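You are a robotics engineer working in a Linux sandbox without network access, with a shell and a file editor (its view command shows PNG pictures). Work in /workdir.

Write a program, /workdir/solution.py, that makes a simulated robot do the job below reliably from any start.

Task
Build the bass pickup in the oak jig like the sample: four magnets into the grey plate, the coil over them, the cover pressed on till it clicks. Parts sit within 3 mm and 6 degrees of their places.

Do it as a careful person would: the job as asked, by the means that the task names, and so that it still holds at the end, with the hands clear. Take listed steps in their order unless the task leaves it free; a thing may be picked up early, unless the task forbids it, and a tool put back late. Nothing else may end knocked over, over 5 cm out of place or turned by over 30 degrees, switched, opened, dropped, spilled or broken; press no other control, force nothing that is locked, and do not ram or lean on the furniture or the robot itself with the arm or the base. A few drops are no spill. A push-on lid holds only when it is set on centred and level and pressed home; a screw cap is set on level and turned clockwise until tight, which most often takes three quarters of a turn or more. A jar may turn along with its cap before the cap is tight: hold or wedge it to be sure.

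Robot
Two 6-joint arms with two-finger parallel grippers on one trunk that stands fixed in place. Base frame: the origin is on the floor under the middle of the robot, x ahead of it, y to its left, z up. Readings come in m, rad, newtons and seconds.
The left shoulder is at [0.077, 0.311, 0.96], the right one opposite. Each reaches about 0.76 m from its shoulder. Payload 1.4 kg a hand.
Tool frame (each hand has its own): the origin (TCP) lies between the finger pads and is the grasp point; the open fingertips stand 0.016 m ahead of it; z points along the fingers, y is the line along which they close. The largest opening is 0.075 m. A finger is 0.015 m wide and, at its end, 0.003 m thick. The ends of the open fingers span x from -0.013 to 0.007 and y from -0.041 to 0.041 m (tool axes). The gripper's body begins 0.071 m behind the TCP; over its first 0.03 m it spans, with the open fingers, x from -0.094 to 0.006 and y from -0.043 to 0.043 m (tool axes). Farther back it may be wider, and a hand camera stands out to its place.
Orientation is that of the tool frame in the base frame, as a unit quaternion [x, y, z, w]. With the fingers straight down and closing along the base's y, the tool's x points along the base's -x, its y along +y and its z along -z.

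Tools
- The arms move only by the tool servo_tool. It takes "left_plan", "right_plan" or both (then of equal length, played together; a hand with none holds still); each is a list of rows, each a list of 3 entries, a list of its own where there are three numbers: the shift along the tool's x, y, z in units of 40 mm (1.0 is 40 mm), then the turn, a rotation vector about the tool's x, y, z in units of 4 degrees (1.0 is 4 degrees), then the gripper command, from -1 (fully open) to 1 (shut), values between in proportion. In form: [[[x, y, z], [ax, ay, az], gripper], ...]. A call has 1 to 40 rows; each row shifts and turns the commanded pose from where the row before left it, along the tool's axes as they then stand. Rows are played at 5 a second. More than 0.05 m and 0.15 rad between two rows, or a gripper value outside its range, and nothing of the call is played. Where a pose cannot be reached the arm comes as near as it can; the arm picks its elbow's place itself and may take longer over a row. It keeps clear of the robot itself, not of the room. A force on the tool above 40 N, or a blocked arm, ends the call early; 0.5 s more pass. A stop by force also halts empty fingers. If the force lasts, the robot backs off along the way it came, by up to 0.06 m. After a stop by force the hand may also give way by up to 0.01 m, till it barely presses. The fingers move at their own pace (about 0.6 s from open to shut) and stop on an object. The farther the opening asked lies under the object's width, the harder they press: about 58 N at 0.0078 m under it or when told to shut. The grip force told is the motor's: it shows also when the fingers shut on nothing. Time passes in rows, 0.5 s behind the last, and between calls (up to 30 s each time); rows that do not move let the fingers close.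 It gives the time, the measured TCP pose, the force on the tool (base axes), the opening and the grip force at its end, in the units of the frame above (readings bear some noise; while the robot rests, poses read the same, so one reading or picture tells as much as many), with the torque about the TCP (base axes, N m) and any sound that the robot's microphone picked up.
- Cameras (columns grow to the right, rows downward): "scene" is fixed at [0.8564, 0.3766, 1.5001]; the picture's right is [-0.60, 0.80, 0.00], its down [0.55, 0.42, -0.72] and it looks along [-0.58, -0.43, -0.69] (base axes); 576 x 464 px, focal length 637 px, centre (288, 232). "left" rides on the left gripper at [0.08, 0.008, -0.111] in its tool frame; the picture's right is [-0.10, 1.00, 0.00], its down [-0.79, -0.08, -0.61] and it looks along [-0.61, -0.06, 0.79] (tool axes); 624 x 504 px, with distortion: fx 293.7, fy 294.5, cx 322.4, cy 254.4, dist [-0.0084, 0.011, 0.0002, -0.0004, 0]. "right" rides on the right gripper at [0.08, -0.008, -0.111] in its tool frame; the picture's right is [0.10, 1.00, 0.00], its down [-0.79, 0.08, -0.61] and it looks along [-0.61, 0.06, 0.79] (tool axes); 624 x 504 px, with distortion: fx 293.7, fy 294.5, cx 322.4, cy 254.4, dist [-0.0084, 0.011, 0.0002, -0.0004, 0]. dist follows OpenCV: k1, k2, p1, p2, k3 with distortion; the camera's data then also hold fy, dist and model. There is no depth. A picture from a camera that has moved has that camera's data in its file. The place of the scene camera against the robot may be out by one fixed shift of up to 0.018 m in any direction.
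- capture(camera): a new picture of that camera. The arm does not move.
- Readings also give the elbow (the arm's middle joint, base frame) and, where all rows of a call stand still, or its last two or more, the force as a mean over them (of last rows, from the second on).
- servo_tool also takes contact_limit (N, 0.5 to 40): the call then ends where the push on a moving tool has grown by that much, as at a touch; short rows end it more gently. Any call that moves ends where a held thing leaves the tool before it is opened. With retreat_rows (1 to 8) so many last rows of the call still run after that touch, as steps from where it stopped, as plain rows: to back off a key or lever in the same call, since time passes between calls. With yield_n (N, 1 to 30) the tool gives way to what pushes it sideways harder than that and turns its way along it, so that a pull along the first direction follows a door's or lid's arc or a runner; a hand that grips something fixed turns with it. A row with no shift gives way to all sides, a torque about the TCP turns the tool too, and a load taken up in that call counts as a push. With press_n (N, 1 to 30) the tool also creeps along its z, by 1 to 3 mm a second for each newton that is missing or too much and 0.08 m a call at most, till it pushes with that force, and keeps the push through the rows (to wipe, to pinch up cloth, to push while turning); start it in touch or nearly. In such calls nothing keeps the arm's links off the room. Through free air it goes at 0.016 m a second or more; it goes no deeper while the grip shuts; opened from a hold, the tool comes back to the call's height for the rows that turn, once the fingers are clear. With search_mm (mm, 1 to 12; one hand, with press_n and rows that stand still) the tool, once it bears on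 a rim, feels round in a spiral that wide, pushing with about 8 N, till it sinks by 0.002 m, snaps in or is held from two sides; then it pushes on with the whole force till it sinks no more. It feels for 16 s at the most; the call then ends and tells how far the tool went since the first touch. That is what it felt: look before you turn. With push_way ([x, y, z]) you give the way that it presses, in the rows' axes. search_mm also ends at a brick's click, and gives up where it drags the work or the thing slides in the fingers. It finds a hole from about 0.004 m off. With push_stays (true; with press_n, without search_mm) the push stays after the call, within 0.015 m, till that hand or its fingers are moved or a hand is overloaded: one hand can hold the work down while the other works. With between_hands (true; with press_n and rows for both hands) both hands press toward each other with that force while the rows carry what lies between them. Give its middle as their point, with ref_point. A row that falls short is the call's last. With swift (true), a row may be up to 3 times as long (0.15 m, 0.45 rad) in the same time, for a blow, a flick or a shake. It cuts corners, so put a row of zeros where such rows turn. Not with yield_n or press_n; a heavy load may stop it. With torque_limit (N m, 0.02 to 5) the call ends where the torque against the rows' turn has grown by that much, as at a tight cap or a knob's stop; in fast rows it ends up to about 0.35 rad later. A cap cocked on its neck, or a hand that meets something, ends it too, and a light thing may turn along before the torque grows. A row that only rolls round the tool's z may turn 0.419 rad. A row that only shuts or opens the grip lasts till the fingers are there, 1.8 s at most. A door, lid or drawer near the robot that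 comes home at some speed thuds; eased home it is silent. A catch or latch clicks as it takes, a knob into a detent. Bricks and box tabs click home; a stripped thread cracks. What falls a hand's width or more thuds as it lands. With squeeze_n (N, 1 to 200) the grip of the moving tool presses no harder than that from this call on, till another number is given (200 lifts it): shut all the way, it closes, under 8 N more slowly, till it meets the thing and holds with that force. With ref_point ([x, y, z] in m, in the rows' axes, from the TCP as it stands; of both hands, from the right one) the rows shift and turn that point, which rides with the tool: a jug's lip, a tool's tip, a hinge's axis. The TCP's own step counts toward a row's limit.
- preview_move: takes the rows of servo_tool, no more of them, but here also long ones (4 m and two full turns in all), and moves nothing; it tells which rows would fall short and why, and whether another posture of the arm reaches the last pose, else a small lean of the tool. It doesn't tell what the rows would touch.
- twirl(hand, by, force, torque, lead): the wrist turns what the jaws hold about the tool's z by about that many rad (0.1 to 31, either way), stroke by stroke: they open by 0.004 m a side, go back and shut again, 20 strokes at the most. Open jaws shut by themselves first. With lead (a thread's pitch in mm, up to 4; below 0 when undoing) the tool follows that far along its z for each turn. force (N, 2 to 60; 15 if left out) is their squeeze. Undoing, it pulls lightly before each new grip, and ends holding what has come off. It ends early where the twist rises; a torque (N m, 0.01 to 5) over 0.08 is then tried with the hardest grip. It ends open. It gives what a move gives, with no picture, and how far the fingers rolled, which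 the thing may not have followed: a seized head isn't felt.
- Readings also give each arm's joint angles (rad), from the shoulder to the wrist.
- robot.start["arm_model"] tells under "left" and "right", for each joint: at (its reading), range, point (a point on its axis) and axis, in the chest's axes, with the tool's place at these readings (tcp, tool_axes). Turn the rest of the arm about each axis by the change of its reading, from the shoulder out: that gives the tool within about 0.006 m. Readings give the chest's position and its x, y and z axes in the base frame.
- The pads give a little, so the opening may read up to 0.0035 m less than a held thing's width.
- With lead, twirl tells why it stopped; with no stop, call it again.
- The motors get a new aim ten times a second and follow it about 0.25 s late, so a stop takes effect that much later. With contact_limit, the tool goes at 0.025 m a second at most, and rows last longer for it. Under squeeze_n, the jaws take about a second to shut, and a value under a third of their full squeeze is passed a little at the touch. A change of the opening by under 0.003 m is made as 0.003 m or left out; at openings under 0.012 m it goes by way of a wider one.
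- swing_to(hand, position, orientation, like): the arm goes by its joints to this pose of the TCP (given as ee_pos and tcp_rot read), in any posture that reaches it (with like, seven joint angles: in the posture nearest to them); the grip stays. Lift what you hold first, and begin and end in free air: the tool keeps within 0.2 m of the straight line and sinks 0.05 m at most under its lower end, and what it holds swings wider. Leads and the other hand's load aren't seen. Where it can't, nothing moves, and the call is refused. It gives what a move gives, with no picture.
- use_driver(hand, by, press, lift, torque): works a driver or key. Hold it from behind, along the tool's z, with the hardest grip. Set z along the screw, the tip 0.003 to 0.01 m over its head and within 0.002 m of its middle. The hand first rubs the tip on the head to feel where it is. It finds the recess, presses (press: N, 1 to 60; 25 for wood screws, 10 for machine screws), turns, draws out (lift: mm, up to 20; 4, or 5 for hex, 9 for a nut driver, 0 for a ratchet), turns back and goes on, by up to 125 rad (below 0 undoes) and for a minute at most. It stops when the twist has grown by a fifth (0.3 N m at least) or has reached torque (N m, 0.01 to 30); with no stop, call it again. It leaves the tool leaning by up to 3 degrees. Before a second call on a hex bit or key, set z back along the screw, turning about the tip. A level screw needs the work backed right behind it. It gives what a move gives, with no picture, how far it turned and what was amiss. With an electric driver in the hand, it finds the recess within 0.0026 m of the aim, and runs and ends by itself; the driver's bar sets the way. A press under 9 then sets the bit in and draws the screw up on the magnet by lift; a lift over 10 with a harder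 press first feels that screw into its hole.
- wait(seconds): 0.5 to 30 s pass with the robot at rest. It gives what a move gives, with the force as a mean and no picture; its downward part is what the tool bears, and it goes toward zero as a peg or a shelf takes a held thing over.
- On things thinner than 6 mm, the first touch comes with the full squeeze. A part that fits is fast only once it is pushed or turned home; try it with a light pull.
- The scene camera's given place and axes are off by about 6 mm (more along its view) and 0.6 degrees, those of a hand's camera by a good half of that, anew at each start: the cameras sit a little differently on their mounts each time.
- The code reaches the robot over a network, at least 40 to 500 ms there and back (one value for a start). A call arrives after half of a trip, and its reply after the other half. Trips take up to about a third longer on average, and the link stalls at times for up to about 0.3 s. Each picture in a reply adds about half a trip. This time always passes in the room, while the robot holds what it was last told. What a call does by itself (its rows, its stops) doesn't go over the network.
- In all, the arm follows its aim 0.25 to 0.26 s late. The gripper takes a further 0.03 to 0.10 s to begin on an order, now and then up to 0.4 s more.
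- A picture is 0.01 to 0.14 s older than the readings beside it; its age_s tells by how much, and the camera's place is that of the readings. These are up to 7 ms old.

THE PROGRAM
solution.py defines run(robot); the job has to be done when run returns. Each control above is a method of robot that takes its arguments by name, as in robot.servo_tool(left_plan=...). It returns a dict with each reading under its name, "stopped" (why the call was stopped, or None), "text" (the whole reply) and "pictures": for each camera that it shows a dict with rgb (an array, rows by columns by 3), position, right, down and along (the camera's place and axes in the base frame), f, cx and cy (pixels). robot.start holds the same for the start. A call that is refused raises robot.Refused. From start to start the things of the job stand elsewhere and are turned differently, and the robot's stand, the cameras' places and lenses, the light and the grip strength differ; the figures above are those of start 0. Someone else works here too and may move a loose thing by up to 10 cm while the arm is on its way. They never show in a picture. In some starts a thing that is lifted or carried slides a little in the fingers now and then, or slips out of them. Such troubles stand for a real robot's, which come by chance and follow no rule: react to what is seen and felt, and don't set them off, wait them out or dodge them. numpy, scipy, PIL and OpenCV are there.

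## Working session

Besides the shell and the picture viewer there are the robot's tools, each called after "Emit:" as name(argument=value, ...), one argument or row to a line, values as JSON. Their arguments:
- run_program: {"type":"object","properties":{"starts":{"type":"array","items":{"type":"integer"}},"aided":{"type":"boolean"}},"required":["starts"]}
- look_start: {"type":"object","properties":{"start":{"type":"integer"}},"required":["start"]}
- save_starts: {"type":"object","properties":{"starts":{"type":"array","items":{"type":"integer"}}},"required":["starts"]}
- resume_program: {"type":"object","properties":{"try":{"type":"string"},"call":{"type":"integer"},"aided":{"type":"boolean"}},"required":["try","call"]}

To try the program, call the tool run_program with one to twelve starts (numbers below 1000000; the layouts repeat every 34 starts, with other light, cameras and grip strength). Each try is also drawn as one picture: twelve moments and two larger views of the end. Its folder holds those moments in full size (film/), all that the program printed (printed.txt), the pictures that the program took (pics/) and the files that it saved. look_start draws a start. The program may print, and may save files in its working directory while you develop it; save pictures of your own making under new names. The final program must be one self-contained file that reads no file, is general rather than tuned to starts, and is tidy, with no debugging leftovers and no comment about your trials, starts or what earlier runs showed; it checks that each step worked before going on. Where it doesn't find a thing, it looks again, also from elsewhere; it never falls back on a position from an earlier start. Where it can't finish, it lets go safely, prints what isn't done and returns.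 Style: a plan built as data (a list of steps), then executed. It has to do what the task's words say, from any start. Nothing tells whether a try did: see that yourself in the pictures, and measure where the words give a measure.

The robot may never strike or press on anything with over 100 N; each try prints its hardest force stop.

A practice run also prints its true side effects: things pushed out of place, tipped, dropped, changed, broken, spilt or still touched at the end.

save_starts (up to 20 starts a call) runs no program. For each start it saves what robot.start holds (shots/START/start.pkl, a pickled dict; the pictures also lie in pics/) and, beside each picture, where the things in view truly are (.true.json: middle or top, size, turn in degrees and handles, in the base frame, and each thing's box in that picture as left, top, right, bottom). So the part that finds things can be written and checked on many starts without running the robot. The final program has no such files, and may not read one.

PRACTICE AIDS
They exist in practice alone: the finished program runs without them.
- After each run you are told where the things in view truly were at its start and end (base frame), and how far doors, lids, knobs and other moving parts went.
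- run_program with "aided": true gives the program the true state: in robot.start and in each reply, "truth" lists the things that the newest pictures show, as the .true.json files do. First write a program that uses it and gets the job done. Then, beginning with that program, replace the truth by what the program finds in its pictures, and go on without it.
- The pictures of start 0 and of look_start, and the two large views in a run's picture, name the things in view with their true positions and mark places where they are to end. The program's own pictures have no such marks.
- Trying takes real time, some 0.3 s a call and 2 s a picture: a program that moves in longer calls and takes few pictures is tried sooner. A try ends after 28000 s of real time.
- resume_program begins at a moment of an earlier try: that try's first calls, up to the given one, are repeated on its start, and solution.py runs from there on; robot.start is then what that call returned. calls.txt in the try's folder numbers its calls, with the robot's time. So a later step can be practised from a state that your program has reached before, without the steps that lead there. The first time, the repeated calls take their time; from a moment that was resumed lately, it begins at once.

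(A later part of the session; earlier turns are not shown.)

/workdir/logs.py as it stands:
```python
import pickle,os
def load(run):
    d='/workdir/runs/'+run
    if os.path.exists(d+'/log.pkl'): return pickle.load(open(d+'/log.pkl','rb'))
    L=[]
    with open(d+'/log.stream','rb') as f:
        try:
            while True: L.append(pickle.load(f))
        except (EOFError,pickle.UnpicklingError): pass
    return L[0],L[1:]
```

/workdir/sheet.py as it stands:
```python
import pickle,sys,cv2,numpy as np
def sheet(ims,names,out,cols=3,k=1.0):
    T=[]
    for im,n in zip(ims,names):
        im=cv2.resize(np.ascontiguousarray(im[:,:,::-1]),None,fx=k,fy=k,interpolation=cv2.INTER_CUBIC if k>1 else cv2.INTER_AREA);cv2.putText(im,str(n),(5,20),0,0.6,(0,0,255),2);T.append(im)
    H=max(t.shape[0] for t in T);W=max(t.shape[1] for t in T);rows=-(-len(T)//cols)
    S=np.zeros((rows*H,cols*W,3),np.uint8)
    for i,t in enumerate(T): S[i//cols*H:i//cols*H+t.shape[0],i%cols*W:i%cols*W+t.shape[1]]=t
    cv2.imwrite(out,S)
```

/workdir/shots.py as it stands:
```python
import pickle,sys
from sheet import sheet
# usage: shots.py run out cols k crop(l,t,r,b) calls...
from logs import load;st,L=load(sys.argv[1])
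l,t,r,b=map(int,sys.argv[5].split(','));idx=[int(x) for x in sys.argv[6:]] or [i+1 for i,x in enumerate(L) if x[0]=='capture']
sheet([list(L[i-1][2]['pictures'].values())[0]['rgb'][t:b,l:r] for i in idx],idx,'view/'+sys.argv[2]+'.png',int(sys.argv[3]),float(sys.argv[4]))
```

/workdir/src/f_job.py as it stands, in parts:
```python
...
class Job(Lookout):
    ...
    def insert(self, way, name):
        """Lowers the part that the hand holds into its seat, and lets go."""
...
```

```bash
cd /workdir && cat devtail.py; grep -n "fitted\|#39[0-9] capture\|#4[0-9][0-9] capture" runs/032_start218/say.txt | tail -50 | cut -c1-120 | awk '{printf "%s | ", $0} NR%3==0{print ""}'
```

```text
# ======== DEV ONLY
import pickle, traceback
np.set_printoptions(precision=2, suppress=True, linewidth=220)
def say(*a):
    with open('say.txt', 'a') as f: print(*a, file=f)
class Tap:
    def __init__(s, robot): s._r = robot; s.start = robot.start; s.Refused = robot.Refused; s.log = []; s.f = open("log.stream", "wb"); pickle.dump(robot.start, s.f); s.known = set(); s.first = set()
    def __getattr__(s, name):
        def call(**kw):
            try: r = getattr(s._r, name)(**kw)
            except s.Refused as e:
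                s.log.append(pickle.dump((name, kw, "Refused: %s" % e), s.f)); say('   REFUSED', name, e); raise
            s.log.append(pickle.dump((name, kw, r), s.f)); s.f.flush()
            if name != 'capture':
                h = kw.get('hand') or ('left' if 'left_plan' in kw else 'right')
                extra = [k + ': ' + str(v) for k, v in r.items() if k not in ('text', 'truth', 'pictures', 'stopped', 'time') and not k.startswith(('left_', 'right_', 'chest')) and 'allow a turn' not in k]
                say('   #%d t=%.1f %s %s' % (len(s.log), r.get('time', -1), name[:5], h[0]), len(kw.get(h + '_plan', [])), {k: (np.round(np.array(v, float), 2).tolist()) for k, v in kw.items() if k not in ('left_plan', 'right_plan', 'hand', 'position', 'orientation', 'like')} or '',
                    r.get(h + '_ee_pos'), 'F', r.get(h + '_force'), 'op', r.get(h + '_opening'), r.get(h + '_gripper_force'), (r.get('stopped') or '')[:70], *[e[:80] for e in extra])
            else: say('   #%d capture %s' % (len(s.log), kw['camera']))
            now = {'%s %s y%d t%d' % (t['name'].split()[-1], [round(c * 1000) for c in t['centre']], t['yaw'], t['tilt']) for t in r.get('truth', []) if t['name'] in ('rod magnet', 'copper coil', 'black pickup cover', 'grey bobbin plate')}
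            if name == 'capture' and now - s.known: say('     TRUE', *sorted(now - s.known)); s.known = {k for k in s.known if k in now or len(s.log) < 25} | now | s.first; s.first |= now if len(s.log) < 25 else set()
            return r
        return call
_accept = World.accept
def accept(self, view, thing, sighting, *a):
    c = self.cost; pre = as_six(inverse(sighting.pose) @ inverse(view.camera) @ thing.pose) * 1000
    ok = _accept(self, view, thing, sighting, *a)
    say('      ', thing.shape.name, 'seen %.2f found %.2f' % (sighting.seen, sighting.found), 'ok' if ok else 'REJECTED', 'dc %.1f' % (self.cost - c), pre.round(1), (thing.place * [57.3, 1000, 1000]).round(1))
    return ok
World.accept = accept
_run = run
def run(robot):
    tap = Tap(robot)
    try: _run(tap)
    except Exception: say(traceback.format_exc()); print(traceback.format_exc()[-90:])
221:  fitted 3 True [28.76 -0.02 16.  ] 0.0 | 339:  fitted 2 True [ 9.83 -0.18 16.  ] 0.0 | 340:  fitted 3 True [28.96  0.2  16.  ] -0.0 | 
431:  fitted 1 True [-9.19  0.14 16.  ] 0.0 | 432:  fitted 2 True [ 9.84 -0.12 16.  ] -0.0 | 433:  fitted 3 True [28.95  0.23 16.  ] -0.1 | 
539:  fitted 0 True [-28.46   0.02  16.  ] 0.0 | 540:  fitted 1 True [-9.33  0.16 16.  ] 0.0 | 541:  fitted 2 True [ 9.86 -0.08 16.  ] 0.0 | 
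542:  fitted 3 True [28.9   0.22 16.  ] -0.0 | 659:  fitted 0 True [-28.33  -0.17  16.  ] 0.0 | 660:  fitted 1 True [-9.41  0.09 16.  ] 0.0 | 
661:  fitted 2 True [ 9.81 -0.13 16.  ] 0.0 | 662:  fitted 3 True [28.88  0.15 16.  ] -0.0 | 663:  fitted coil True [ 0.84 -0.43 12.  ] 0.2 | 
884:   #390 capture right | 893:  fitted 0 True [-28.03  -0.46  16.  ] 0.0 | 894:  fitted 1 True [-9.34 -0.23 16.  ] 0.1 | 
895:  fitted 2 True [ 9.88 -0.3  16.  ] 0.1 | 896:  fitted 3 True [29.01 -0.19 16.  ] 0.0 | 897:  fitted cover True [ 0.58 -0.14 15.5 ] 0.0 | 
898:  fitted coil True [ 0.94 -0.65 12.  ] 0.2 | 905:   #394 capture right | 915:   #397 capture right | 
954:   #417 capture right | 966:   #419 capture right | 980:   #423 capture right | 
988:   #426 capture right | 1026:   #445 capture right | 1037:   #447 capture right | 
1045:   #449 capture right | 1060:   #453 capture right | 1099:   #473 capture right | 
1110:   #475 capture right | 1124:   #479 capture right | 
```

```bash
cd /workdir && cat > t21.py <<'E'
import sys
from logs import load
st,L=load(sys.argv[1])
last=None
for i,x in enumerate(L):
    r=x[2]
    if x[0]=='capture' and isinstance(r,dict) and i+1>=int(sys.argv[2]):
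        T=[t for t in r.get('truth',[]) if t['name'] in('rod magnet','copper coil','black pickup cover') and t['centre'][2]>0.82]
        s=' '.join('%s(%.1f,%.1f,%.1f t%.1f)'%(t['name'].split()[-1][:3],*[c*1000 for c in t['centre']],t['tilt']) for t in sorted(T,key=lambda t:(t['name'],t['centre'][1])))
        if s!=last and (len(sys.argv)<4 or sys.argv[3] in s): print(i+1,s)
        last=s
E
python3 t21.py 032_start218 200 mag | cut -c1-250; python3 - <<'E'
import sys; sys.path.insert(0,'/workdir')
import os; os.chdir('/workdir')
from logs import load
st,L=load('032_start218')
print([t for t in L[416][2]['truth'] if 'magnet' in t['name']][0])
E
```

```text
202 mag(484.0,-130.0,836.0 t1.0) mag(485.0,-109.0,826.0 t0.0) mag(486.0,-90.0,826.0 t0.0) mag(485.0,-71.0,826.0 t0.0)
205 mag(485.0,-129.0,836.0 t0.0) mag(485.0,-109.0,826.0 t0.0) mag(486.0,-90.0,826.0 t0.0) mag(485.0,-71.0,826.0 t0.0)
212 mag(485.0,-128.0,826.0 t0.0) mag(485.0,-109.0,826.0 t0.0) mag(485.0,-90.0,826.0 t0.0) mag(485.0,-71.0,826.0 t0.0)
237 coi(480.0,-104.0,853.0 t2.0) mag(485.0,-128.0,826.0 t0.0) mag(485.0,-109.0,826.0 t0.0) mag(485.0,-90.0,826.0 t0.0) mag(485.0,-71.0,826.0 t0.0)
240 coi(485.0,-102.0,850.0 t0.0) mag(485.0,-128.0,826.0 t0.0) mag(485.0,-109.0,826.0 t0.0) mag(485.0,-90.0,826.0 t0.0) mag(485.0,-71.0,826.0 t0.0)
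243 coi(486.0,-101.0,851.0 t0.0) mag(485.0,-128.0,826.0 t0.0) mag(485.0,-109.0,826.0 t0.0) mag(485.0,-90.0,826.0 t0.0) mag(485.0,-71.0,826.0 t0.0)
246 coi(484.0,-101.0,850.0 t0.0) mag(485.0,-128.0,826.0 t0.0) mag(485.0,-109.0,826.0 t0.0) mag(485.0,-90.0,826.0 t0.0) mag(485.0,-71.0,826.0 t0.0)
249 coi(485.0,-101.0,852.0 t0.0) mag(485.0,-128.0,826.0 t0.0) mag(485.0,-109.0,826.0 t0.0) mag(485.0,-90.0,826.0 t0.0) mag(485.0,-71.0,826.0 t0.0)
270 coi(486.0,-99.0,827.0 t0.0) mag(485.0,-128.0,826.0 t0.0) mag(485.0,-109.0,826.0 t0.0) mag(485.0,-90.0,826.0 t0.0) mag(485.0,-71.0,826.0 t0.0)
296 cov(481.0,-97.0,853.0 t5.0) coi(486.0,-99.0,827.0 t0.0) mag(485.0,-128.0,826.0 t0.0) mag(485.0,-109.0,826.0 t0.0) mag(485.0,-90.0,826.0 t0.0) mag(485.0,-71.0,826.0 t0.0)
299 cov(482.0,-99.0,840.0 t5.0) coi(486.0,-99.0,827.0 t1.0) mag(485.0,-128.0,826.0 t0.0) mag(485.0,-109.0,826.0 t0.0) mag(485.0,-90.0,826.0 t0.0) mag(485.0,-71.0,826.0 t0.0)
302 cov(482.0,-101.0,840.0 t5.0) coi(486.0,-99.0,827.0 t0.0) mag(485.0,-128.0,826.0 t0.0) mag(485.0,-109.0,826.0 t0.0) mag(485.0,-90.0,826.0 t0.0) mag(485.0,-71.0,826.0 t0.0)
305 cov(486.0,-98.0,850.0 t6.0) coi(486.0,-99.0,827.0 t0.0) mag(485.0,-128.0,826.0 t0.0) mag(485.0,-109.0,826.0 t0.0) mag(485.0,-90.0,826.0 t0.0) mag(485.0,-71.0,826.0 t0.0)
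308 cov(485.0,-99.0,844.0 t6.0) coi(486.0,-99.0,827.0 t0.0) mag(485.0,-128.0,826.0 t0.0) mag(485.0,-109.0,826.0 t0.0) mag(485.0,-90.0,826.0 t0.0) mag(485.0,-71.0,826.0 t0.0)
311 cov(486.0,-98.0,844.0 t6.0) coi(486.0,-99.0,827.0 t0.0) mag(485.0,-128.0,826.0 t0.0) mag(485.0,-109.0,826.0 t0.0) mag(485.0,-90.0,826.0 t0.0) mag(485.0,-71.0,826.0 t0.0)
319 cov(486.0,-97.0,846.0 t6.0) coi(486.0,-99.0,827.0 t0.0) mag(485.0,-128.0,826.0 t0.0) mag(485.0,-109.0,826.0 t0.0) mag(485.0,-90.0,826.0 t0.0) mag(485.0,-71.0,826.0 t0.0)
322 cov(485.0,-96.0,843.0 t5.0) coi(486.0,-99.0,827.0 t0.0) mag(485.0,-128.0,826.0 t0.0) mag(485.0,-109.0,826.0 t0.0) mag(485.0,-90.0,826.0 t0.0) mag(485.0,-71.0,826.0 t0.0)
325 cov(483.0,-98.0,837.0 t5.0) coi(485.0,-99.0,827.0 t0.0) mag(485.0,-128.0,826.0 t0.0) mag(485.0,-109.0,826.0 t0.0) mag(485.0,-90.0,826.0 t0.0) mag(485.0,-71.0,826.0 t0.0)
328 cov(484.0,-98.0,844.0 t5.0) coi(485.0,-99.0,827.0 t0.0) mag(485.0,-128.0,826.0 t0.0) mag(485.0,-109.0,826.0 t0.0) mag(485.0,-90.0,826.0 t0.0) mag(485.0,-71.0,826.0 t0.0)
331 cov(484.0,-98.0,842.0 t5.0) coi(485.0,-99.0,827.0 t0.0) mag(485.0,-128.0,826.0 t0.0) mag(485.0,-109.0,826.0 t0.0) mag(485.0,-90.0,826.0 t0.0) mag(485.0,-71.0,826.0 t0.0)
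338 cov(485.0,-97.0,836.0 t5.0) coi(485.0,-99.0,827.0 t0.0) mag(485.0,-128.0,826.0 t0.0) mag(485.0,-109.0,826.0 t0.0) mag(485.0,-90.0,826.0 t0.0) mag(485.0,-71.0,826.0 t0.0)
343 cov(485.0,-97.0,844.0 t5.0) coi(486.0,-99.0,827.0 t0.0) mag(485.0,-128.0,826.0 t0.0) mag(485.0,-109.0,826.0 t0.0) mag(485.0,-90.0,826.0 t0.0) mag(485.0,-71.0,826.0 t0.0)
347 cov(486.0,-96.0,842.0 t5.0) coi(486.0,-99.0,827.0 t0.0) mag(485.0,-128.0,826.0 t0.0) mag(485.0,-109.0,826.0 t0.0) mag(485.0,-90.0,826.0 t0.0) mag(485.0,-71.0,826.0 t0.0)
352 cov(484.0,-99.0,842.0 t5.0) coi(486.0,-99.0,827.0 t0.0) mag(485.0,-128.0,826.0 t0.0) mag(485.0,-109.0,826.0 t0.0) mag(485.0,-90.0,826.0 t0.0) mag(485.0,-71.0,826.0 t0.0)
355 cov(487.0,-98.0,848.0 t5.0) coi(486.0,-99.0,827.0 t0.0) mag(485.0,-128.0,826.0 t0.0) mag(485.0,-109.0,826.0 t0.0) mag(485.0,-90.0,826.0 t0.0) mag(485.0,-71.0,826.0 t0.0)
358 cov(486.0,-100.0,845.0 t5.0) coi(486.0,-99.0,827.0 t0.0) mag(485.0,-128.0,826.0 t0.0) mag(485.0,-109.0,826.0 t0.0) mag(485.0,-90.0,826.0 t0.0) mag(485.0,-71.0,826.0 t0.0)
362 cov(488.0,-98.0,844.0 t5.0) coi(486.0,-99.0,827.0 t0.0) mag(485.0,-128.0,826.0 t0.0) mag(485.0,-109.0,826.0 t0.0) mag(485.0,-90.0,826.0 t0.0) mag(485.0,-71.0,826.0 t0.0)
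367 cov(485.0,-98.0,848.0 t5.0) coi(486.0,-99.0,827.0 t0.0) mag(485.0,-128.0,826.0 t0.0) mag(485.0,-109.0,826.0 t0.0) mag(485.0,-90.0,826.0 t0.0) mag(485.0,-71.0,826.0 t0.0)
370 cov(482.0,-99.0,840.0 t4.0) coi(486.0,-99.0,827.0 t0.0) mag(485.0,-128.0,826.0 t0.0) mag(485.0,-109.0,826.0 t0.0) mag(485.0,-90.0,826.0 t0.0) mag(485.0,-71.0,826.0 t0.0)
373 cov(487.0,-96.0,850.0 t5.0) coi(486.0,-99.0,827.0 t0.0) mag(485.0,-128.0,826.0 t0.0) mag(485.0,-109.0,826.0 t0.0) mag(485.0,-90.0,826.0 t0.0) mag(485.0,-71.0,826.0 t0.0)
376 cov(484.0,-98.0,846.0 t5.0) coi(486.0,-99.0,827.0 t0.0) mag(485.0,-128.0,826.0 t0.0) mag(485.0,-109.0,826.0 t0.0) mag(485.0,-90.0,826.0 t0.0) mag(485.0,-71.0,826.0 t0.0)
385 cov(485.0,-97.0,836.0 t5.0) coi(486.0,-98.0,827.0 t0.0) mag(485.0,-128.0,826.0 t0.0) mag(485.0,-109.0,826.0 t0.0) mag(485.0,-90.0,826.0 t0.0) mag(485.0,-71.0,826.0 t0.0)
390 cov(485.0,-97.0,831.0 t0.0) coi(486.0,-98.0,827.0 t0.0) mag(485.0,-128.0,826.0 t0.0) mag(485.0,-109.0,826.0 t0.0) mag(485.0,-90.0,826.0 t0.0) mag(485.0,-71.0,826.0 t0.0)
417 cov(486.0,-99.0,831.0 t0.0) coi(486.0,-100.0,827.0 t0.0) mag(486.0,-128.0,826.0 t0.0) mag(486.0,-110.0,827.0 t8.0) mag(486.0,-89.0,826.0 t0.0) mag(486.0,-72.0,827.0 t7.0)
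445 cov(486.0,-100.0,831.0 t1.0) coi(486.0,-100.0,827.0 t0.0) mag(486.0,-128.0,826.0 t0.0) mag(485.0,-110.0,827.0 t10.0) mag(486.0,-89.0,826.0 t0.0) mag(486.0,-72.0,827.0 t10.0)
473 cov(486.0,-100.0,831.0 t0.0) coi(486.0,-100.0,827.0 t0.0) mag(486.0,-128.0,826.0 t0.0) mag(486.0,-110.0,827.0 t10.0) mag(486.0,-90.0,826.0 t0.0) mag(486.0,-72.0,827.0 t10.0)
{'name': 'rod magnet', 'centre': [0.486, -0.089, 0.826], 'size': [0.01, 0.01, 0.021], 'yaw': -15.0, 'tilt': 0, 'foot_top_z': [0.816, 0.837]}
```

```bash
cd /workdir && python3 shots.py 032_start218 a 2 3 200,80,440,260 275 390 417 419 2>&1 | tail -2; grep -n "#27[0-9] capture" runs/032_start218/say.txt
```

```text
643:   #270 capture right
651:   #275 capture right
668:   #277 capture right
671:   #279 capture right
```

```bash
cd /workdir && sed -n 884,930p runs/032_start218/say.txt | grep -v "sink\|servo" | cut -c1-140; python3 shots.py 032_start218 a 2 3 210,90,430,240 275 390 417 419; cat src/b_vision.py
```

```text
   #390 capture right
     TRUE cover [485, -97, 831] y90 t0
       jig seen 0.34 found 1.00 ok dc -0.6 [-3.1 -2.   0.6  0.7  0.7  0.1] [  87.6  472.1 -114.1]
       sample seen 0.75 found 0.94 ok dc 4.5 [  1.5  -6.3 -13.   -0.3   0.2  -0.2] [  87.6  472.8 -264.7]
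       magnet seen 1.00 found 1.00 ok dc 7.7 [-0.   0.  -0.  -0.5 -0.2  0.7] [  87.6  471.4 -142.1]
       magnet seen 1.00 found 0.83 ok dc 8.4 [-0.   0.  -0.  -0.3 -0.1  0.8] [  87.7  471.9 -123.4]
       magnet seen 1.00 found 0.79 ok dc 9.8 [ 0.  -0.  -0.  -0.5  0.1  0.8] [  87.7  472.8 -104.2]
       magnet seen 1.00 found 0.71 ok dc 5.8 [-0.  -0.  -0.  -0.3 -0.1  0.7] [ 87.6 473.5 -85.1]
       cover seen 0.96 found 0.66 ok dc 2.0 [-0.2  4.6  3.7 -0.5 -0.3 -1. ] [  87.7  472.2 -113.5]
  fitted 0 True [-28.03  -0.46  16.  ] 0.0
  fitted 1 True [-9.34 -0.23 16.  ] 0.1
  fitted 2 True [ 9.88 -0.3  16.  ] 0.1
  fitted 3 True [29.01 -0.19 16.  ] 0.0
  fitted cover True [ 0.58 -0.14 15.5 ] 0.0
  fitted coil True [ 0.94 -0.65 12.  ] 0.2
STEP press the cover till it clicks
press option right 0.76 285.0 -16.0 0.1 0.037 [-0.01  0.75  0.39 -0.06  0.    0.01] 0.7101582538443708
press option left 1.66 239.99999999999997 -32.0 0.2 0.034999999999999996 [ 0.01  0.93  0.5   0.57 -0.09  0.02] 0.22285758882669335
   #394 capture right
       jig seen 0.44 found 0.92 ok dc 9.9 [ 9.1  3.  -5.2 -1.  -0.6  1.5] [  87.7  472.2 -113.9]
       magnet seen 1.00 found 0.67 ok dc 30.9 [ 0.  -0.1 -0.  -1.4  0.4  1. ] [  87.6  471.3 -141.6]
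       magnet seen 1.00 found 0.58 ok dc 8.2 [-0.1 -0.  -0.  -0.3  0.2  0.8] [  87.7  471.8 -123. ]
       magnet seen 1.00 found 0.62 ok dc 7.6 [-0.  -0.1 -0.  -0.3  0.3  0.7] [  87.7  472.6 -103.8]
       magnet seen 1.00 found 0.58 ok dc 5.7 [-0.1 -0.   0.  -0.1  0.3  0.7] [ 87.6 473.3 -84.8]
       cover seen 0.98 found 0.69 REJECTED dc 0.0 [15.9 13.1 -8.5 -1.4 -0.5 -1.3] [  87.7  472.1 -113.1]
  aim [2.95 2.29 6.59] 2.9499999999999997 [ 5.31  8.23 -0.81 -4.18  7.06  0.65]
   #397 capture right
       jig seen 0.44 found 0.95 ok dc -0.6 [ 9.   0.8 -3.6 -0.7 -0.5  1.3] [  87.7  471.9 -113.8]
       magnet seen 1.00 found 0.75 ok dc 19.2 [-0.1 -0.1  0.  -1.1  0.3  0.3] [  87.6  471.1 -141.2]
       magnet seen 1.00 found 0.58 ok dc 23.4 [-0.1 -0.1 -0.  -1.2  0.6  0.3] [  87.7  471.5 -122.6]
       cover seen 0.95 found 0.70 ok dc 33.2 [13.2 13.6 -8.  -1.  -0.3 -0.9] [  87.8  471.7 -112.4]
  aim [ 0.9  -0.46  1.95] 0.9 [  4.44   8.51  14.36 -14.14   8.05   2.54]

# ---------------------------------------------------------------- shapes and pictures

GREY, BLUE, WARM, TINT = range(4)


@dataclass
class Edge:
    """A line of points where one of these colour channels steps; sign is that of the step along the normals, 0 for either."""
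    points: np.ndarray
    normals: np.ndarray
    channels: list
    sign: int
    slant: tuple = (-99, 99)    # it shows to rays that cross it outward by so much for each unit that they fall


def rounded(length, width, radius, z=0.0, x=0.0, step=3 * MM):
    """Points and outward normals round a level rectangle with round corners."""
    points, normals = [], []
    half = np.array([length, width]) / 2 - radius
    for quarter, corner in enumerate(half * [[1, 1], [-1, 1], [-1, -1], [1, -1]]):
        count = max(4, int(2 * radius / step)) if radius > 3.5 * MM else 0
        for angle in (quarter + (np.arange(count) + 0.5) / max(count, 1)) * np.pi / 2:
            normals.append([np.cos(angle), np.sin(angle)])
            points.append(corner)
        normal = np.array([-np.sin(quarter * np.pi / 2), np.cos(quarter * np.pi / 2)])
        side = 2 * half[quarter % 2]
        count = int(side / step)
        for run in (np.arange(count) + 0.5) / max(count, 1) * side:
            normals.append(normal)
            points.append(corner + run * np.array([-normal[1], normal[0]]))
    normals = np.pad(normals, ((0, 0), (0, 1)))
    return np.pad(points, ((0, 0), (0, 1))) + radius * normals + [x, 0, z], normals


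def circles(diameter, places=(0,), heights=(0,), step=3 * MM):
    rings = [rounded(diameter, diameter, diameter / 2, z, x, step) for x in places for z in heights]
    return np.vstack([ring[0] for ring in rings]), np.vstack([ring[1] for ring in rings])


class Shape:
    """A kind of thing.  Its frame lies in the middle of its top, x along its length, z up."""

    def __init__(self, name, size, corner, proof, edges):
        self.name, self.size, self.corner = name, np.array(size), corner
        self.proof = proof      # the share of its outline that has to show
        self.round = size[0] == size[1]
        counts = [len(edge.points) for edge in edges]
        self.points = np.vstack([edge.points for edge in edges])
        self.normals = np.vstack([edge.normals for edge in edges])
        self.edges = edges
        self.line = np.repeat(range(len(edges)), counts)
        self.sign = np.repeat([edge.sign for edge in edges], counts)
        self.uses = np.repeat([np.isin(range(4), edge.channels) for edge in edges], counts, axis=0)
        self.slant = np.repeat([edge.slant for edge in edges], counts, axis=0).T
        self.shell = np.vstack([rounded(size[0], size[1], corner, z)[0] for z in (0, -size[2])])


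JIG = Shape("jig", (130 * MM, 56 * MM, 21 * MM), 3 * MM, 0.65, [
    Edge(*circles(10.2 * MM, HOLES), [GREY], 1),
    Edge(*rounded(96 * MM, 34 * MM, 3 * MM), [BLUE], -1),
    Edge(*rounded(130 * MM, 56 * MM, 3 * MM, -7.3 * MM, step=4 * MM), [WARM], -1, (0, 0.9)),
    Edge(*rounded(130 * MM, 56 * MM, 3 * MM, -20.5 * MM, step=4 * MM), [WARM], -1, (-99, 0))])
SAMPLE = Shape("sample", (98 * MM, 38 * MM, 29 * MM), 3 * MM, 0.8, [
    Edge(*circles(9.2 * MM, HOLES), [GREY], -1)])
MAGNET = Shape("magnet", (9.5 * MM, 9.5 * MM, 21 * MM), 4.75 * MM, 0.5, [
    Edge(*circles(9.3 * MM, heights=[-0.7 * MM], step=1.5 * MM), [GREY, TINT], -1)])
COIL = Shape("coil", (85 * MM, 25 * MM, 12 * MM), 10 * MM, 0.65, [
    Edge(*rounded(85 * MM, 25 * MM, 10 * MM), [BLUE], -1),
    Edge(*rounded(68 * MM, 11 * MM, 4 * MM), [BLUE], 1)])
COVER = Shape("cover", (92 * MM, 31 * MM, 15.5 * MM), 4 * MM, 0.8, [
    Edge(*circles(10.4 * MM, HOLES), [GREY], 1),
    Edge(*rounded(92 * MM, 31 * MM, 4 * MM, step=5 * MM), [GREY], 0, (0, 99)),
    Edge(*rounded(92 * MM, 31 * MM, 4 * MM, -15.5 * MM, step=5 * MM), [GREY], 0, (-99, 0))])
FITTED = {COVER: Shape("cover", COVER.size, COVER.corner, 0.6, [       # how a part looks in the jig, if different
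    Edge(*circles(9.3 * MM, HOLES), [GREY], -1),
    Edge(*rounded(92 * MM, 31 * MM, 4 * MM, step=4 * MM), [GREY], 1, (0, 99)),
    Edge(*rounded(92 * MM, 31 * MM, 4 * MM, -15.5 * MM, step=4 * MM), [GREY], 1, (-99, 0))])}

# Corners of one finger in the tool frame with the hand shut, and the lines that its camera sees of it.
FINGER = np.array([[6.15, 2.65, 15.86], [6.41, 7.43, -11.91], [6.85, 26.95, -59.9],
                   [4.81, 0.22, 16.39], [-8.83, -0.31, 11.37], [-44.02, 1.76, -28.8]]) * MM
FINGER_LINES = ((0, 1, 8), (1, 2, 16), (3, 0, 2), (4, 3, 3), (5, 4, 16))
FINGER_ROOT = np.array([[7, 0, -66], [7, 38, -66], [-60, 0, -60], [-60, 30, -60]]) * MM
PALM_ROW = 365              # below this row a hand camera sees only its own gripper


def fingers(opening):
    """The outline of both fingers as the camera on that hand sees it."""
    points, normals = [], []
    for side, (a, b, count) in itertools.product((1, -1), FINGER_LINES):
        start, end = (FINGER[[a, b]] + [0, opening / 2, 0]) * [1, side, 1]
        share = np.linspace(0.12, 0.88, count) if count > 2 else np.array([0.4, 0.6])
        normal = side * np.cross(end - start, start - [0.08, 0, -0.111])
        points.append(start + np.outer(share, end - start))
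        normals.append(np.tile(normal / np.linalg.norm(normal), (count, 1)))
    return Shape("fingers", (WIDE, WIDE / 2, WIDE), 0, 0.55, [Edge(np.vstack(points), np.vstack(normals), [BLUE], 1)])


@dataclass
class Sighting:
    """A shape fitted in a picture.  Moving it by a small motion m misfits by slope @ m + misfit."""
    pose: np.ndarray        # in the camera's frame
    slope: np.ndarray
    misfit: np.ndarray
    seen: float             # share of the outline that was in view
    found: float            # share of that which showed where it should


class Picture:
    """One camera picture with its lens.  All points are given in the camera's frame."""

    def __init__(self, data):
        self.rgb = data["rgb"]
        self.focal = np.array([data["f"], data.get("fy", data["f"])])
        self.centre = np.array([data["cx"], data["cy"]])
        self.bend = np.array(data.get("dist", np.zeros(5)))
        axes = np.array([data["right"], data["down"], data["along"]]).T
        self.told = pose(data["position"], Rotation.from_matrix(axes).as_rotvec())
        self.blocked = np.zeros(self.rgb.shape[:2], np.uint8)

    @property
    @functools.lru_cache(maxsize=3)
    def channels(self):
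        red, green, blue = cv2.split(self.rgb.astype(np.float32))
        return np.dstack([(red + green + blue) / 3, blue, red - blue, 100 * (red + 20) / (blue + 20)])

    def project(self, points):
        depth = np.maximum(points[..., 2], 0.01)
        x, y = points[..., 0] / depth, points[..., 1] / depth
        k1, k2, p1, p2, k3 = self.bend
        r2 = np.minimum(x * x + y * y, 4)
        gain = 1 + r2 * (k1 + r2 * (k2 + r2 * k3))
        return np.stack([x * gain + 2 * p1 * x * y + p2 * (r2 + 2 * x * x),
                         y * gain + 2 * p2 * x * y + p1 * (r2 + 2 * y * y)], -1) * self.focal + self.centre

    @staticmethod
    def sample(image, pixels, outside=0, blend=cv2.INTER_LINEAR):
        flat = pixels.reshape(-1, pixels.shape[-2], 2).astype(np.float32)
        return cv2.remap(image, flat, None, blend, borderValue=outside).reshape(pixels.shape[:-1] + image.shape[2:])

    def hidden(self, solids, margin=2):
        """A mask of what is blocked anyway and of what these convex solids cover."""
        mask = np.zeros_like(self.blocked)
        for solid in solids:
            cv2.fillConvexPoly(mask, cv2.convexHull(np.round(self.project(solid)).astype(np.int32)), 1)
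        mask[:2] = mask[-2:] = mask[:, :2] = mask[:, -2:] = 1
        return self.blocked | cv2.dilate(mask, cv2.getStructuringElement(cv2.MORPH_ELLIPSE, (2 * margin + 1,) * 2))

    def outline(self, shape, frame, mask):
        """Pixels and pixel normals of a shape's edge points, which of them face the camera and which are in view."""
        points = apply(frame, shape.points)
        normals = shape.normals @ frame[:3, :3].T
        along = np.cross(points if shape.name == "fingers" else frame[:3, 2], normals)
        pixels = self.project(points)
        run = self.project(points + 1e-4 * along) - pixels
        across = run[:, ::-1] * [1, -1] / np.maximum(np.linalg.norm(run, axis=1, keepdims=True), 1e-12)
        across *= np.sign(np.sum((self.project(points + 1e-4 * normals) - pixels) * across, 1, keepdims=True))
        slant = np.sum(points * normals, 1) / np.maximum(np.abs(points @ frame[:3, 2]), 0.01)
        facing = (slant > shape.slant[0]) & (slant < shape.slant[1])
        return pixels, across, facing, facing & (self.sample(mask, pixels, 1, cv2.INTER_NEAREST) == 0)

    def steps(self, shape, pixels, across, reach):
        """How far along each normal the expected step lies, and its height."""
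        run = np.arange(-reach - 1.5, reach + 1.51, 0.5)
        strip = (pixels[:, None] + run[:, None] * across[:, None]
                 + np.multiply.outer([-1, 0, 1], across[:, None, ::-1] * [1, -1]))
        profile = self.sample(self.channels, strip, 0, cv2.INTER_CUBIC).mean(0)
        rise = (profile[:, 4:] + profile[:, 3:-1] - profile[:, 1:-3] - profile[:, :-4]) / 3
        sign = shape.sign[:, None, None]
        rise = np.where(sign == 0, np.abs(rise), sign * rise)
        rise = np.where(shape.uses[:, None], rise, -np.inf).max(-1)
        peak = (rise[:, 1:-1] >= rise[:, :-2]) & (rise[:, 1:-1] >= rise[:, 2:])
        best = (rise[:, 1:-1] * peak * np.exp(-0.5 * (run[3:-3] / reach) ** 2)).argmax(1)
        rows = np.arange(len(best))
        before, top, after = (rise[rows, best + i] for i in range(3))
        offset = run[best + 3] + 0.5 * np.clip(0.5 * (before - after) / np.minimum(before - 2 * top + after, -1e-6), -1, 1)
        return offset, top * peak[rows, best]

    def fit(self, shape, frame, doubt, mask, reach=4.0, faint=4.0):
        """Fits a shape's outline, starting from a pose that is good to about `doubt` (a six-vector)."""
        lines = np.eye(shape.line.max() + 1)[shape.line]
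        nudges = motion(1e-5 * np.eye(6))
        start, widths = frame, np.zeros(lines.shape[1])
        for span in np.geomspace(reach, 1.5, 4):
            pixels, across, facing, visible = self.outline(shape, frame, mask)
            offset, height = self.steps(shape, pixels, across, np.ceil(span))
            used = visible & (height > faint)
            if used.sum() < 6:
                return Sighting(start, np.zeros((6, 6)), np.zeros(6), visible.sum() / facing.sum(), 0.0)
            moved = self.project(apply(frame @ nudges, shape.points))
            slope = np.c_[np.sum((moved - pixels) * across, -1).T / 1e-5, lines][used]
            firm = 1 / np.r_[doubt, np.full(len(widths), 0.4)]
            strayed = np.r_[as_six(inverse(start) @ frame), 0 * widths]
            change = np.r_[np.zeros(6), widths]
            for scale in span * np.array([1, 0.5, 0.3, 0.2, 0.2]):
                weight = 1 / np.hypot(1, (slope @ change - offset[used]) / scale) / max(0.45, span / 3)
                change = np.linalg.lstsq(np.vstack([slope * weight[:, None], np.diag(firm)]),
                                         np.r_[offset[used] * weight, -strayed * firm], rcond=None)[0]
            frame, widths = frame @ motion(change[:6]), change[6:]
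        misfit = slope @ change - offset[used]
        system = np.vstack([np.c_[slope[:, 6:], slope[:, :6], misfit] * weight[:, None],
                            np.c_[np.diag(firm[6:]), np.zeros((len(widths), 6)), widths * firm[6:]]])
        reduced = np.linalg.qr(system, mode="r")[len(widths):len(widths) + 6, len(widths):]
        return Sighting(frame, reduced[:, :6], reduced[:, 6], visible.sum() / facing.sum(),
                        np.sum(np.abs(misfit) < 0.6) / visible.sum())

    def shades(self, frame, *radii):
        """The brightness on rings round the origin of a frame."""
        return self.sample(self.channels, self.project(apply(frame, np.multiply.outer(radii, circles(10 * MM)[1]))))[..., GREY]

    def bright_disc(self, frame):
        """Whether an evenly bright spot lies here on an evenly darker ground, as a magnet's end does on the bench."""
        inner, outer = self.shades(frame, 1 * MM, 2.5 * MM), self.shades(frame, 7.5 * MM, 10 * MM)
        step = np.median(inner) - np.median(outer)
        return step > 0.2 * np.median(outer) and np.percentile(inner, 10) - np.percentile(outer, 90) > 0.65 * step

    def search(self, shape, frame, half, yaws, mask, scales=(1.0,), cell=1.25 * MM):
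        """Slides a shape's top outline over the plane of `frame`; gives (score, pose, scale), best first."""
        pad = int(0.6 * shape.size[0] / cell) + 3
        xs, ys = (np.arange(-n, n + 1) * cell for n in np.round(np.array(half) / cell).astype(int) + pad)
        pixels = self.project(apply(frame, np.stack(np.broadcast_arrays(xs, ys[:, None], 0.0), -1)))
        free = 1 - self.sample(mask, pixels, 1, cv2.INTER_NEAREST).astype(np.float32)
        if not free.any():
            return []
        top = np.flatnonzero((shape.points[:, 2] > -1 * MM) & (shape.sign != 0))
        plan = self.sample(self.channels, pixels)
        bearings = np.arange(16, dtype=np.float32)[:, None, None] * np.float32(np.pi / 8)
        fits = {}
        for channel in np.flatnonzero(shape.uses[top].any(0)):
            flat = cv2.GaussianBlur(np.log(plan[..., channel] + 20), (0, 0), 0.8)
            dx, dy = cv2.Sobel(flat, -1, 1, 0) / 8, cv2.Sobel(flat, -1, 0, 1) / 8
            size = np.hypot(dx, dy)
            cosine = (dx * np.cos(bearings) + dy * np.sin(bearings)) / (size + 1e-6)
            fits[channel] = cosine * cosine * cosine * (size / (size + 0.025) * free)
        slopes = {line: np.max([fits[channel] for channel in shape.edges[line].channels], 0) for line in set(shape.line[top])}
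        best = np.zeros((len(ys) - 2 * pad, len(xs) - 2 * pad), np.float32)
        choice = np.zeros(best.shape, int)
        options = list(itertools.product(yaws, scales))
        for index, (yaw, scale) in enumerate(options):
            turn = level((0, 0, 0), yaw)
            cells = np.round(apply(turn, shape.points[top])[:, :2] * scale / cell).astype(int) + pad
            normals = apply(turn, shape.normals[top]) * shape.sign[top, None]
            ways = np.round(np.arctan2(normals[:, 1], normals[:, 0]) * 8 / np.pi).astype(int) % 16
            total, count = np.zeros_like(best), np.zeros_like(best)
            for (column, row), way, line in zip(cells, ways, shape.line[top]):
                window = np.s_[row:row + best.shape[0], column:column + best.shape[1]]
                total += slopes[line][way][window]
                count += free[window]
            total /= np.maximum(count, 0.7 * len(top))
            choice[total > best] = index
            best = np.maximum(best, total)
        peaks = np.argwhere((best > 0.25) & (best == cv2.dilate(best, np.ones((9, 9)))))
        found = [(best[row, column], frame @ level((xs[column + pad], ys[row + pad], 0), options[choice[row, column]][0]),
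                  options[choice[row, column]][1]) for row, column in peaks]
        return sorted(found, key=lambda entry: -entry[0])
```

View /workdir/view/a.png

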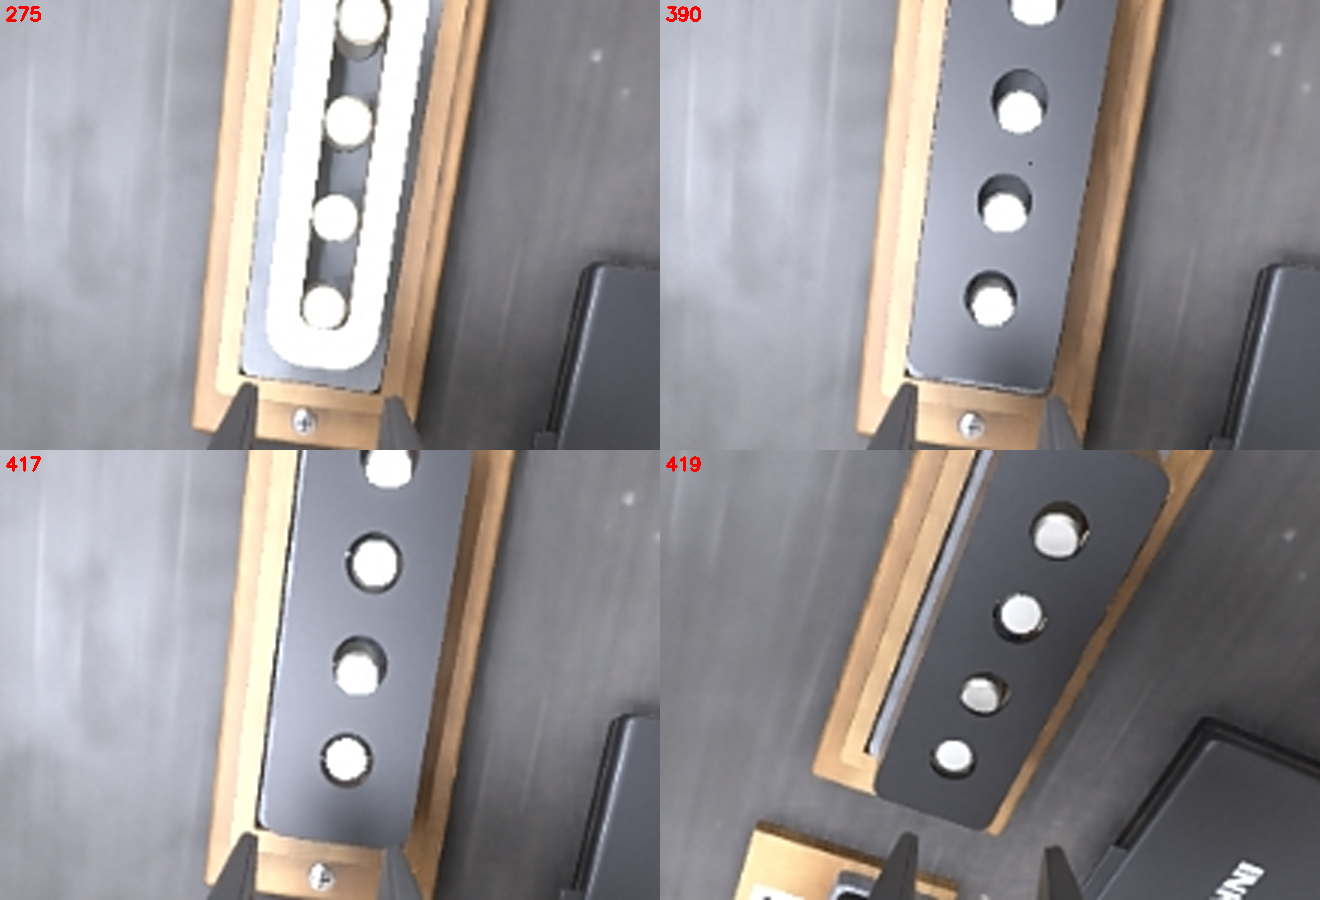

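```bash
cd /workdir && sed -n '/STEP lay the coil/,$p' runs/032_start222/say.txt | grep -v "sink\|servo .*\] op [0-9.]* [0-9.]* $\|seen\|capture" | cut -c1-165 | head -90
```

```text
STEP lay the coil over the magnets
direct [inf]
relay 0.32329230717281615 1.3605857353225592 [ 0.46 -0.    0.81]
   #246 t=429.2 swing r 0  [0.2187, -0.4687, 1.0003] F [4.5, -2.2, 2.7] op 0.0201 0.0 
  aim [-1.19  0.42 -1.35] 1.1900000000000002 [  3.2  14.4   9.6 -10.4   8.    4.8]
  aim [ 0.39 -0.02  0.78] 0.39 [ 3.74 14.8   7.18 -8.59  8.93  3.47]
   #257 t=446.9 swing l 0  [0.4712, 0.1791, 0.8251] F [2.0, -0.1, -0.2] op 0.0388 0.0 
  seat [-0.48  3.67 -4.47 -0.03 -0.1  -1.2 ]
   #259 t=450.9 servo l 7  [0.47, 0.1802, 0.8568] F [0.1, -0.1, 0.0] op 0.0 45.1 stopped in row 7 (left hand): the held thing left the tool; the comman stopped in ro
   #260 t=451.6 swing l 0  [0.4701, 0.1803, 0.8567] F [1.8, -1.0, 1.9] op 0.0 45.2 
TROUBLE the coil is not in the fingers
   #261 t=452.4 swing l 0  [0.47, 0.1802, 0.8568] F [-0.3, -0.2, -0.1] op 0.0 44.7 
   #265 t=461.3 swing l 0  [0.2198, 0.469, 1.0018] F [2.2, 0.0, 1.5] op 0.0201 0.0 
     TRUE coil [471, 185, 806] y-83 t0
hints coil []
hints coil []
   #282 t=513.6 swing r 0  [0.2178, -0.4685, 0.9986] F [1.6, 1.2, -2.0] op 0.0201 0.0 
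hints coil [(1.98, [100.0, 460.0, 196.0])]
STEP lay the coil over the magnets
direct [inf]
relay 0.03461580344552456 1.84905004304029 [0.45 0.07 0.81]
  aim [0.81 0.96 0.35] 0.9600000000000001 [ 3.98 15.3   7.33 -8.42  9.21  2.18]
  aim [ 0.66  0.8  -0.69] 0.8 [  4.29  14.3    9.39 -10.13   8.06   2.51]
   #303 t=556.7 swing l 0  [0.4692, 0.1818, 0.8231] F [-5.0, 2.1, 0.7] op 0.0389 0.0 
  seat [-6.29 -1.    3.56  0.67 -0.48  0.21]
     TRUE coil [452, 64, 813] y-32 t0
  aim [-0.02  1.78 -1.71] 1.7799999999999998 [ 4.38 15.1   7.06 -7.    6.8   3.72]
   #316 t=573.3 swing l 0  [0.4472, 0.0534, 0.8244] F [-1.3, 1.2, -0.9] op 0.0235 59.2 
     TRUE coil [452, 64, 806] y-32 t0
FIT coil coil right cost 2.02 0.38 1.25 lean 30 yaws 150 -89 tilt -4 8 0.039 0.039
   #321 t=583.0 swing l 0  [0.2181, 0.4705, 1.0014] F [2.0, 1.3, 0.8] op 0.0206 0.1 
  aim [ 0.03 -1.1  -0.1 ] 1.1 [  6.58  11.72  13.   -13.56   5.42   6.42]
  aim [-1.24 -0.46  1.68] 1.24 [  6.97  13.77   8.88 -10.98   5.56   6.85]
   #332 t=604.4 swing r 0  [0.4478, 0.0636, 0.8239] F [1.1, 1.4, -0.3] op 0.0389 0.1 
  seat [ 5.35 -3.58 -3.04 -2.17 -0.71 -1.71]
     TRUE coil [583, -100, 859] y89 t10
     TRUE coil [583, -100, 848] y89 t10
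  aim [-1.19  0.87 -4.93] 1.1900000000000002 [ 6.23 18.67  0.58 -5.58  4.46  6.34]
     TRUE coil [584, -101, 853] y89 t10
  aim [-0.45 -0.55  0.22] 0.55 [ 3.5  14.86 -0.35 -4.81 -1.26  4.72]
     TRUE coil [584, -101, 843] y89 t10 magnet [586, -71, 827] y-166 t3
  over seat 14.253452633318073 [-0.12 -0.27 16.  ]
   #353 t=633.3 swing r 0  [0.5833, -0.107, 0.8582] F [0.1, -0.7, -0.6] op 0.0236 58.3 
     TRUE coil [583, -102, 851] y89 t10 magnet [585, -91, 826] y-160 t0 magnet [586, -71, 826] y-166 t0
  aim [-0.99 -1.68 -2.31] 1.6800000000000002 [ 3.45 15.74 -1.15 -5.15 -2.44  5.15]
     TRUE coil [586, -101, 855] y89 t11
  aim [ 1.9  -0.85  2.39] 1.97 [ 4.59 15.49 -4.54 -5.76 -4.15  3.99]
     TRUE coil [584, -101, 853] y89 t10
  aim [-0.5  -0.46 -0.65] 0.54 [ 5.51 15.56 -0.87 -6.91 -4.3   3.96]
     TRUE coil [584, -99, 829] y89 t10 magnet [584, -109, 827] y-57 t3 magnet [584, -128, 827] y-125 t3 magnet [585, -71, 827] y-166 t2 magnet [585, -90, 827] y-160 
  over seat 0.8008768102632909 [-0.13  1.6   2.55]
   #385 t=665.8 swing r 0  [0.5831, -0.1038, 0.844] F [-2.2, -0.9, 0.2] op 0.0236 59.1 
     TRUE coil [585, -99, 827] y89 t0 magnet [585, -109, 826] y-57 t0 magnet [585, -128, 826] y-125 t0 magnet [585, -71, 826] y-166 t0 magnet [585, -90, 826] y-160 t
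  fitted 0 True [-28.16   0.44  16.  ] 0.1
  fitted 1 True [-8.92  0.13 16.  ] 0.1
  fitted 2 True [ 9.38  0.3  16.  ] -0.2
  fitted 3 True [28.95 -0.46 16.  ] -0.2
  fitted coil True [ 0.8   0.02 12.  ] -1.0
STEP set the cover on
direct [1.53]
FIT cover cover right cost 1.53 0.44 1.02 lean 35 yaws 127 -89 tilt 0 4 0.045 0.045
  aim [ 2.07  2.4  -0.33] 2.4 [ 5.47 15.    0.15 -8.61 -5.22  4.56]
  aim [1.96 1.22 0.03] 1.96 [ 6.01 14.88  2.73 -9.   -0.21  5.38]
  aim [-0.04  1.36  0.24] 1.36 [ 7.92 15.19  6.65 -9.52  7.4   8.83]
   #404 t=695.7 swing r 0  [0.4901, -0.2599, 0.8197] F [0.6, 0.4, 0.9] op 0.0447 0.0 
  seat [ 4.84 -1.35  2.04 -1.01  1.07 -0.69]
     TRUE cover [583, -97, 858] y-91 t4
     TRUE cover [584, -97, 847] y-91 t4
  aim [-0.03  0.86 -0.26] 0.86 [  7.01  15.08   7.35 -10.16   7.52   7.05]
     TRUE coil [585, -98, 827] y89 t0 cover [584, -96, 832] y-91 t4 magnet [585, -128, 826] y-124 t0 magnet [586, -71, 826] y-165 t1
  over seat 2.5438160533761627 [0.03 1.43 3.63]
   #424 t=723.2 swing r 0  [0.5849, -0.1049, 0.8467] F [-7.8, 0.4, -0.5] op 0.0303 58.8 
     TRUE cover [584, -97, 831] y-91 t0 magnet [586, -71, 826] y-165 t0
  fitted 0 True [-27.96   0.36  16.  ] 0.1
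  fitted 1 True [-8.88  0.14 16.  ] 0.1
  fitted 2 True [ 9.5   0.22 16.  ] -0.2
  fitted 3 True [28.99 -0.44 16.  ] -0.2
  fitted cover True [ 0.6   0.06 15.5 ] -0.4
  fitted coil True [ 0.88 -0.01 12.  ] -1.0
STEP press the cover till it clicks
press option right 1.38 285.0 -28.0 0.2 0.037 [ 0.    0.9   0.47  0.36 -0.03  0.01] 0.2335381280328995
  aim [ 0.24 -0.12 -0.8 ] 0.24000000000000002 [  5.97  13.77  10.9  -12.73   5.2    7.42]
  press 10 [-6.8, -2.66, 8.24] [ 0.05 -1.58  0.01]
  press 16 [-4.49, -2.36, 14.75] [ 0.88 -0.94 -1.84]
  press 20 [-0.67, -0.79, 20.74] [ 0.8  -0.93 -2.34]
  press 23 [-1.6, -1.08, 22.83] [ 0.67 -0.84 -2.89]
  press 25 [-6.19, -2.81, 23.94] [-1.45 -1.24 -4.83]
   #446 t=766.5 servo r 7  [0.5882, -0.1003, 0.8539] F [0.1, 0.2, 3.4] op 0.0372 0.1 stopped in row 5 (right hand): the arm was blocked (hand on something  stops so 
   #447 t=767.2 swing r 0  [0.5886, -0.1004, 0.855] F [-2.4, -1.7, 0.5] op 0.0372 0.1  stops so far: 1
TROUBLE the right arm was stopped on its way
```

```bash
cd /workdir && cat t16.py; ls runs | tail -30 | tr '\n' ' '; du -sh runs; df -h . | tail -1
```

```text
import pickle,glob,re,numpy as np,sys
for d in sorted(sum([glob.glob('runs/%s_start*'%a) for a in sys.argv[1:]],[])):
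    T=open(d+'/say.txt').read()
    pl=re.search(r'plate \[(\S+), (\S+), ',T);pl=np.array(pl.groups(),float)
    for n in ('coil','cover'):
        m=list(re.finditer(r'FIT %s.*lean (\S+) yaws \S+ (\S+)'%n,T))
        if not m: continue
        m=m[-1];seg=T[m.end():].split('\nSTEP')[0];yaw=np.radians(float(m.group(2)));ax=np.array([np.cos(yaw),np.sin(yaw)])
        ps=[np.array(x,float) for x in re.findall(n+r' \[(\S+), (\S+), (\d+)\]',seg)]
        ps=[p for p in ps if np.linalg.norm(p[:2]-pl)<12 and p[2]<850]
        aims=re.findall(r'aim \[ *(\S+) +(\S+)',seg);fit=re.findall(r'fitted %s \S+ \[ *(\S+)'%n,seg)
        print(d[5:],n,'lean',m.group(1),'along',[int(round((p[:2]-pl)@ax)) for p in ps],'last aim %.1f'%(np.array(aims[-1],float)@ax),'est %.1f'%(float(fit[0])*np.sign(ax[1])) if fit else '')
029_start136 029_start139 029_start141 029_start146 029_start156 029_start157 029_start159 029_start166 030_start139 030_start157 030_start201 030_start202 031_start206 031_start208 031_start210 031_start211 031_start212 031_start213 031_start215 031_start216 031_start217 031_start218 031_start219 031_start220 032_start210 032_start213 032_start215 032_start218 032_start220 032_start222 6.0G	runs
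/dev/vda        252G  7.8G   74G  10% /
```

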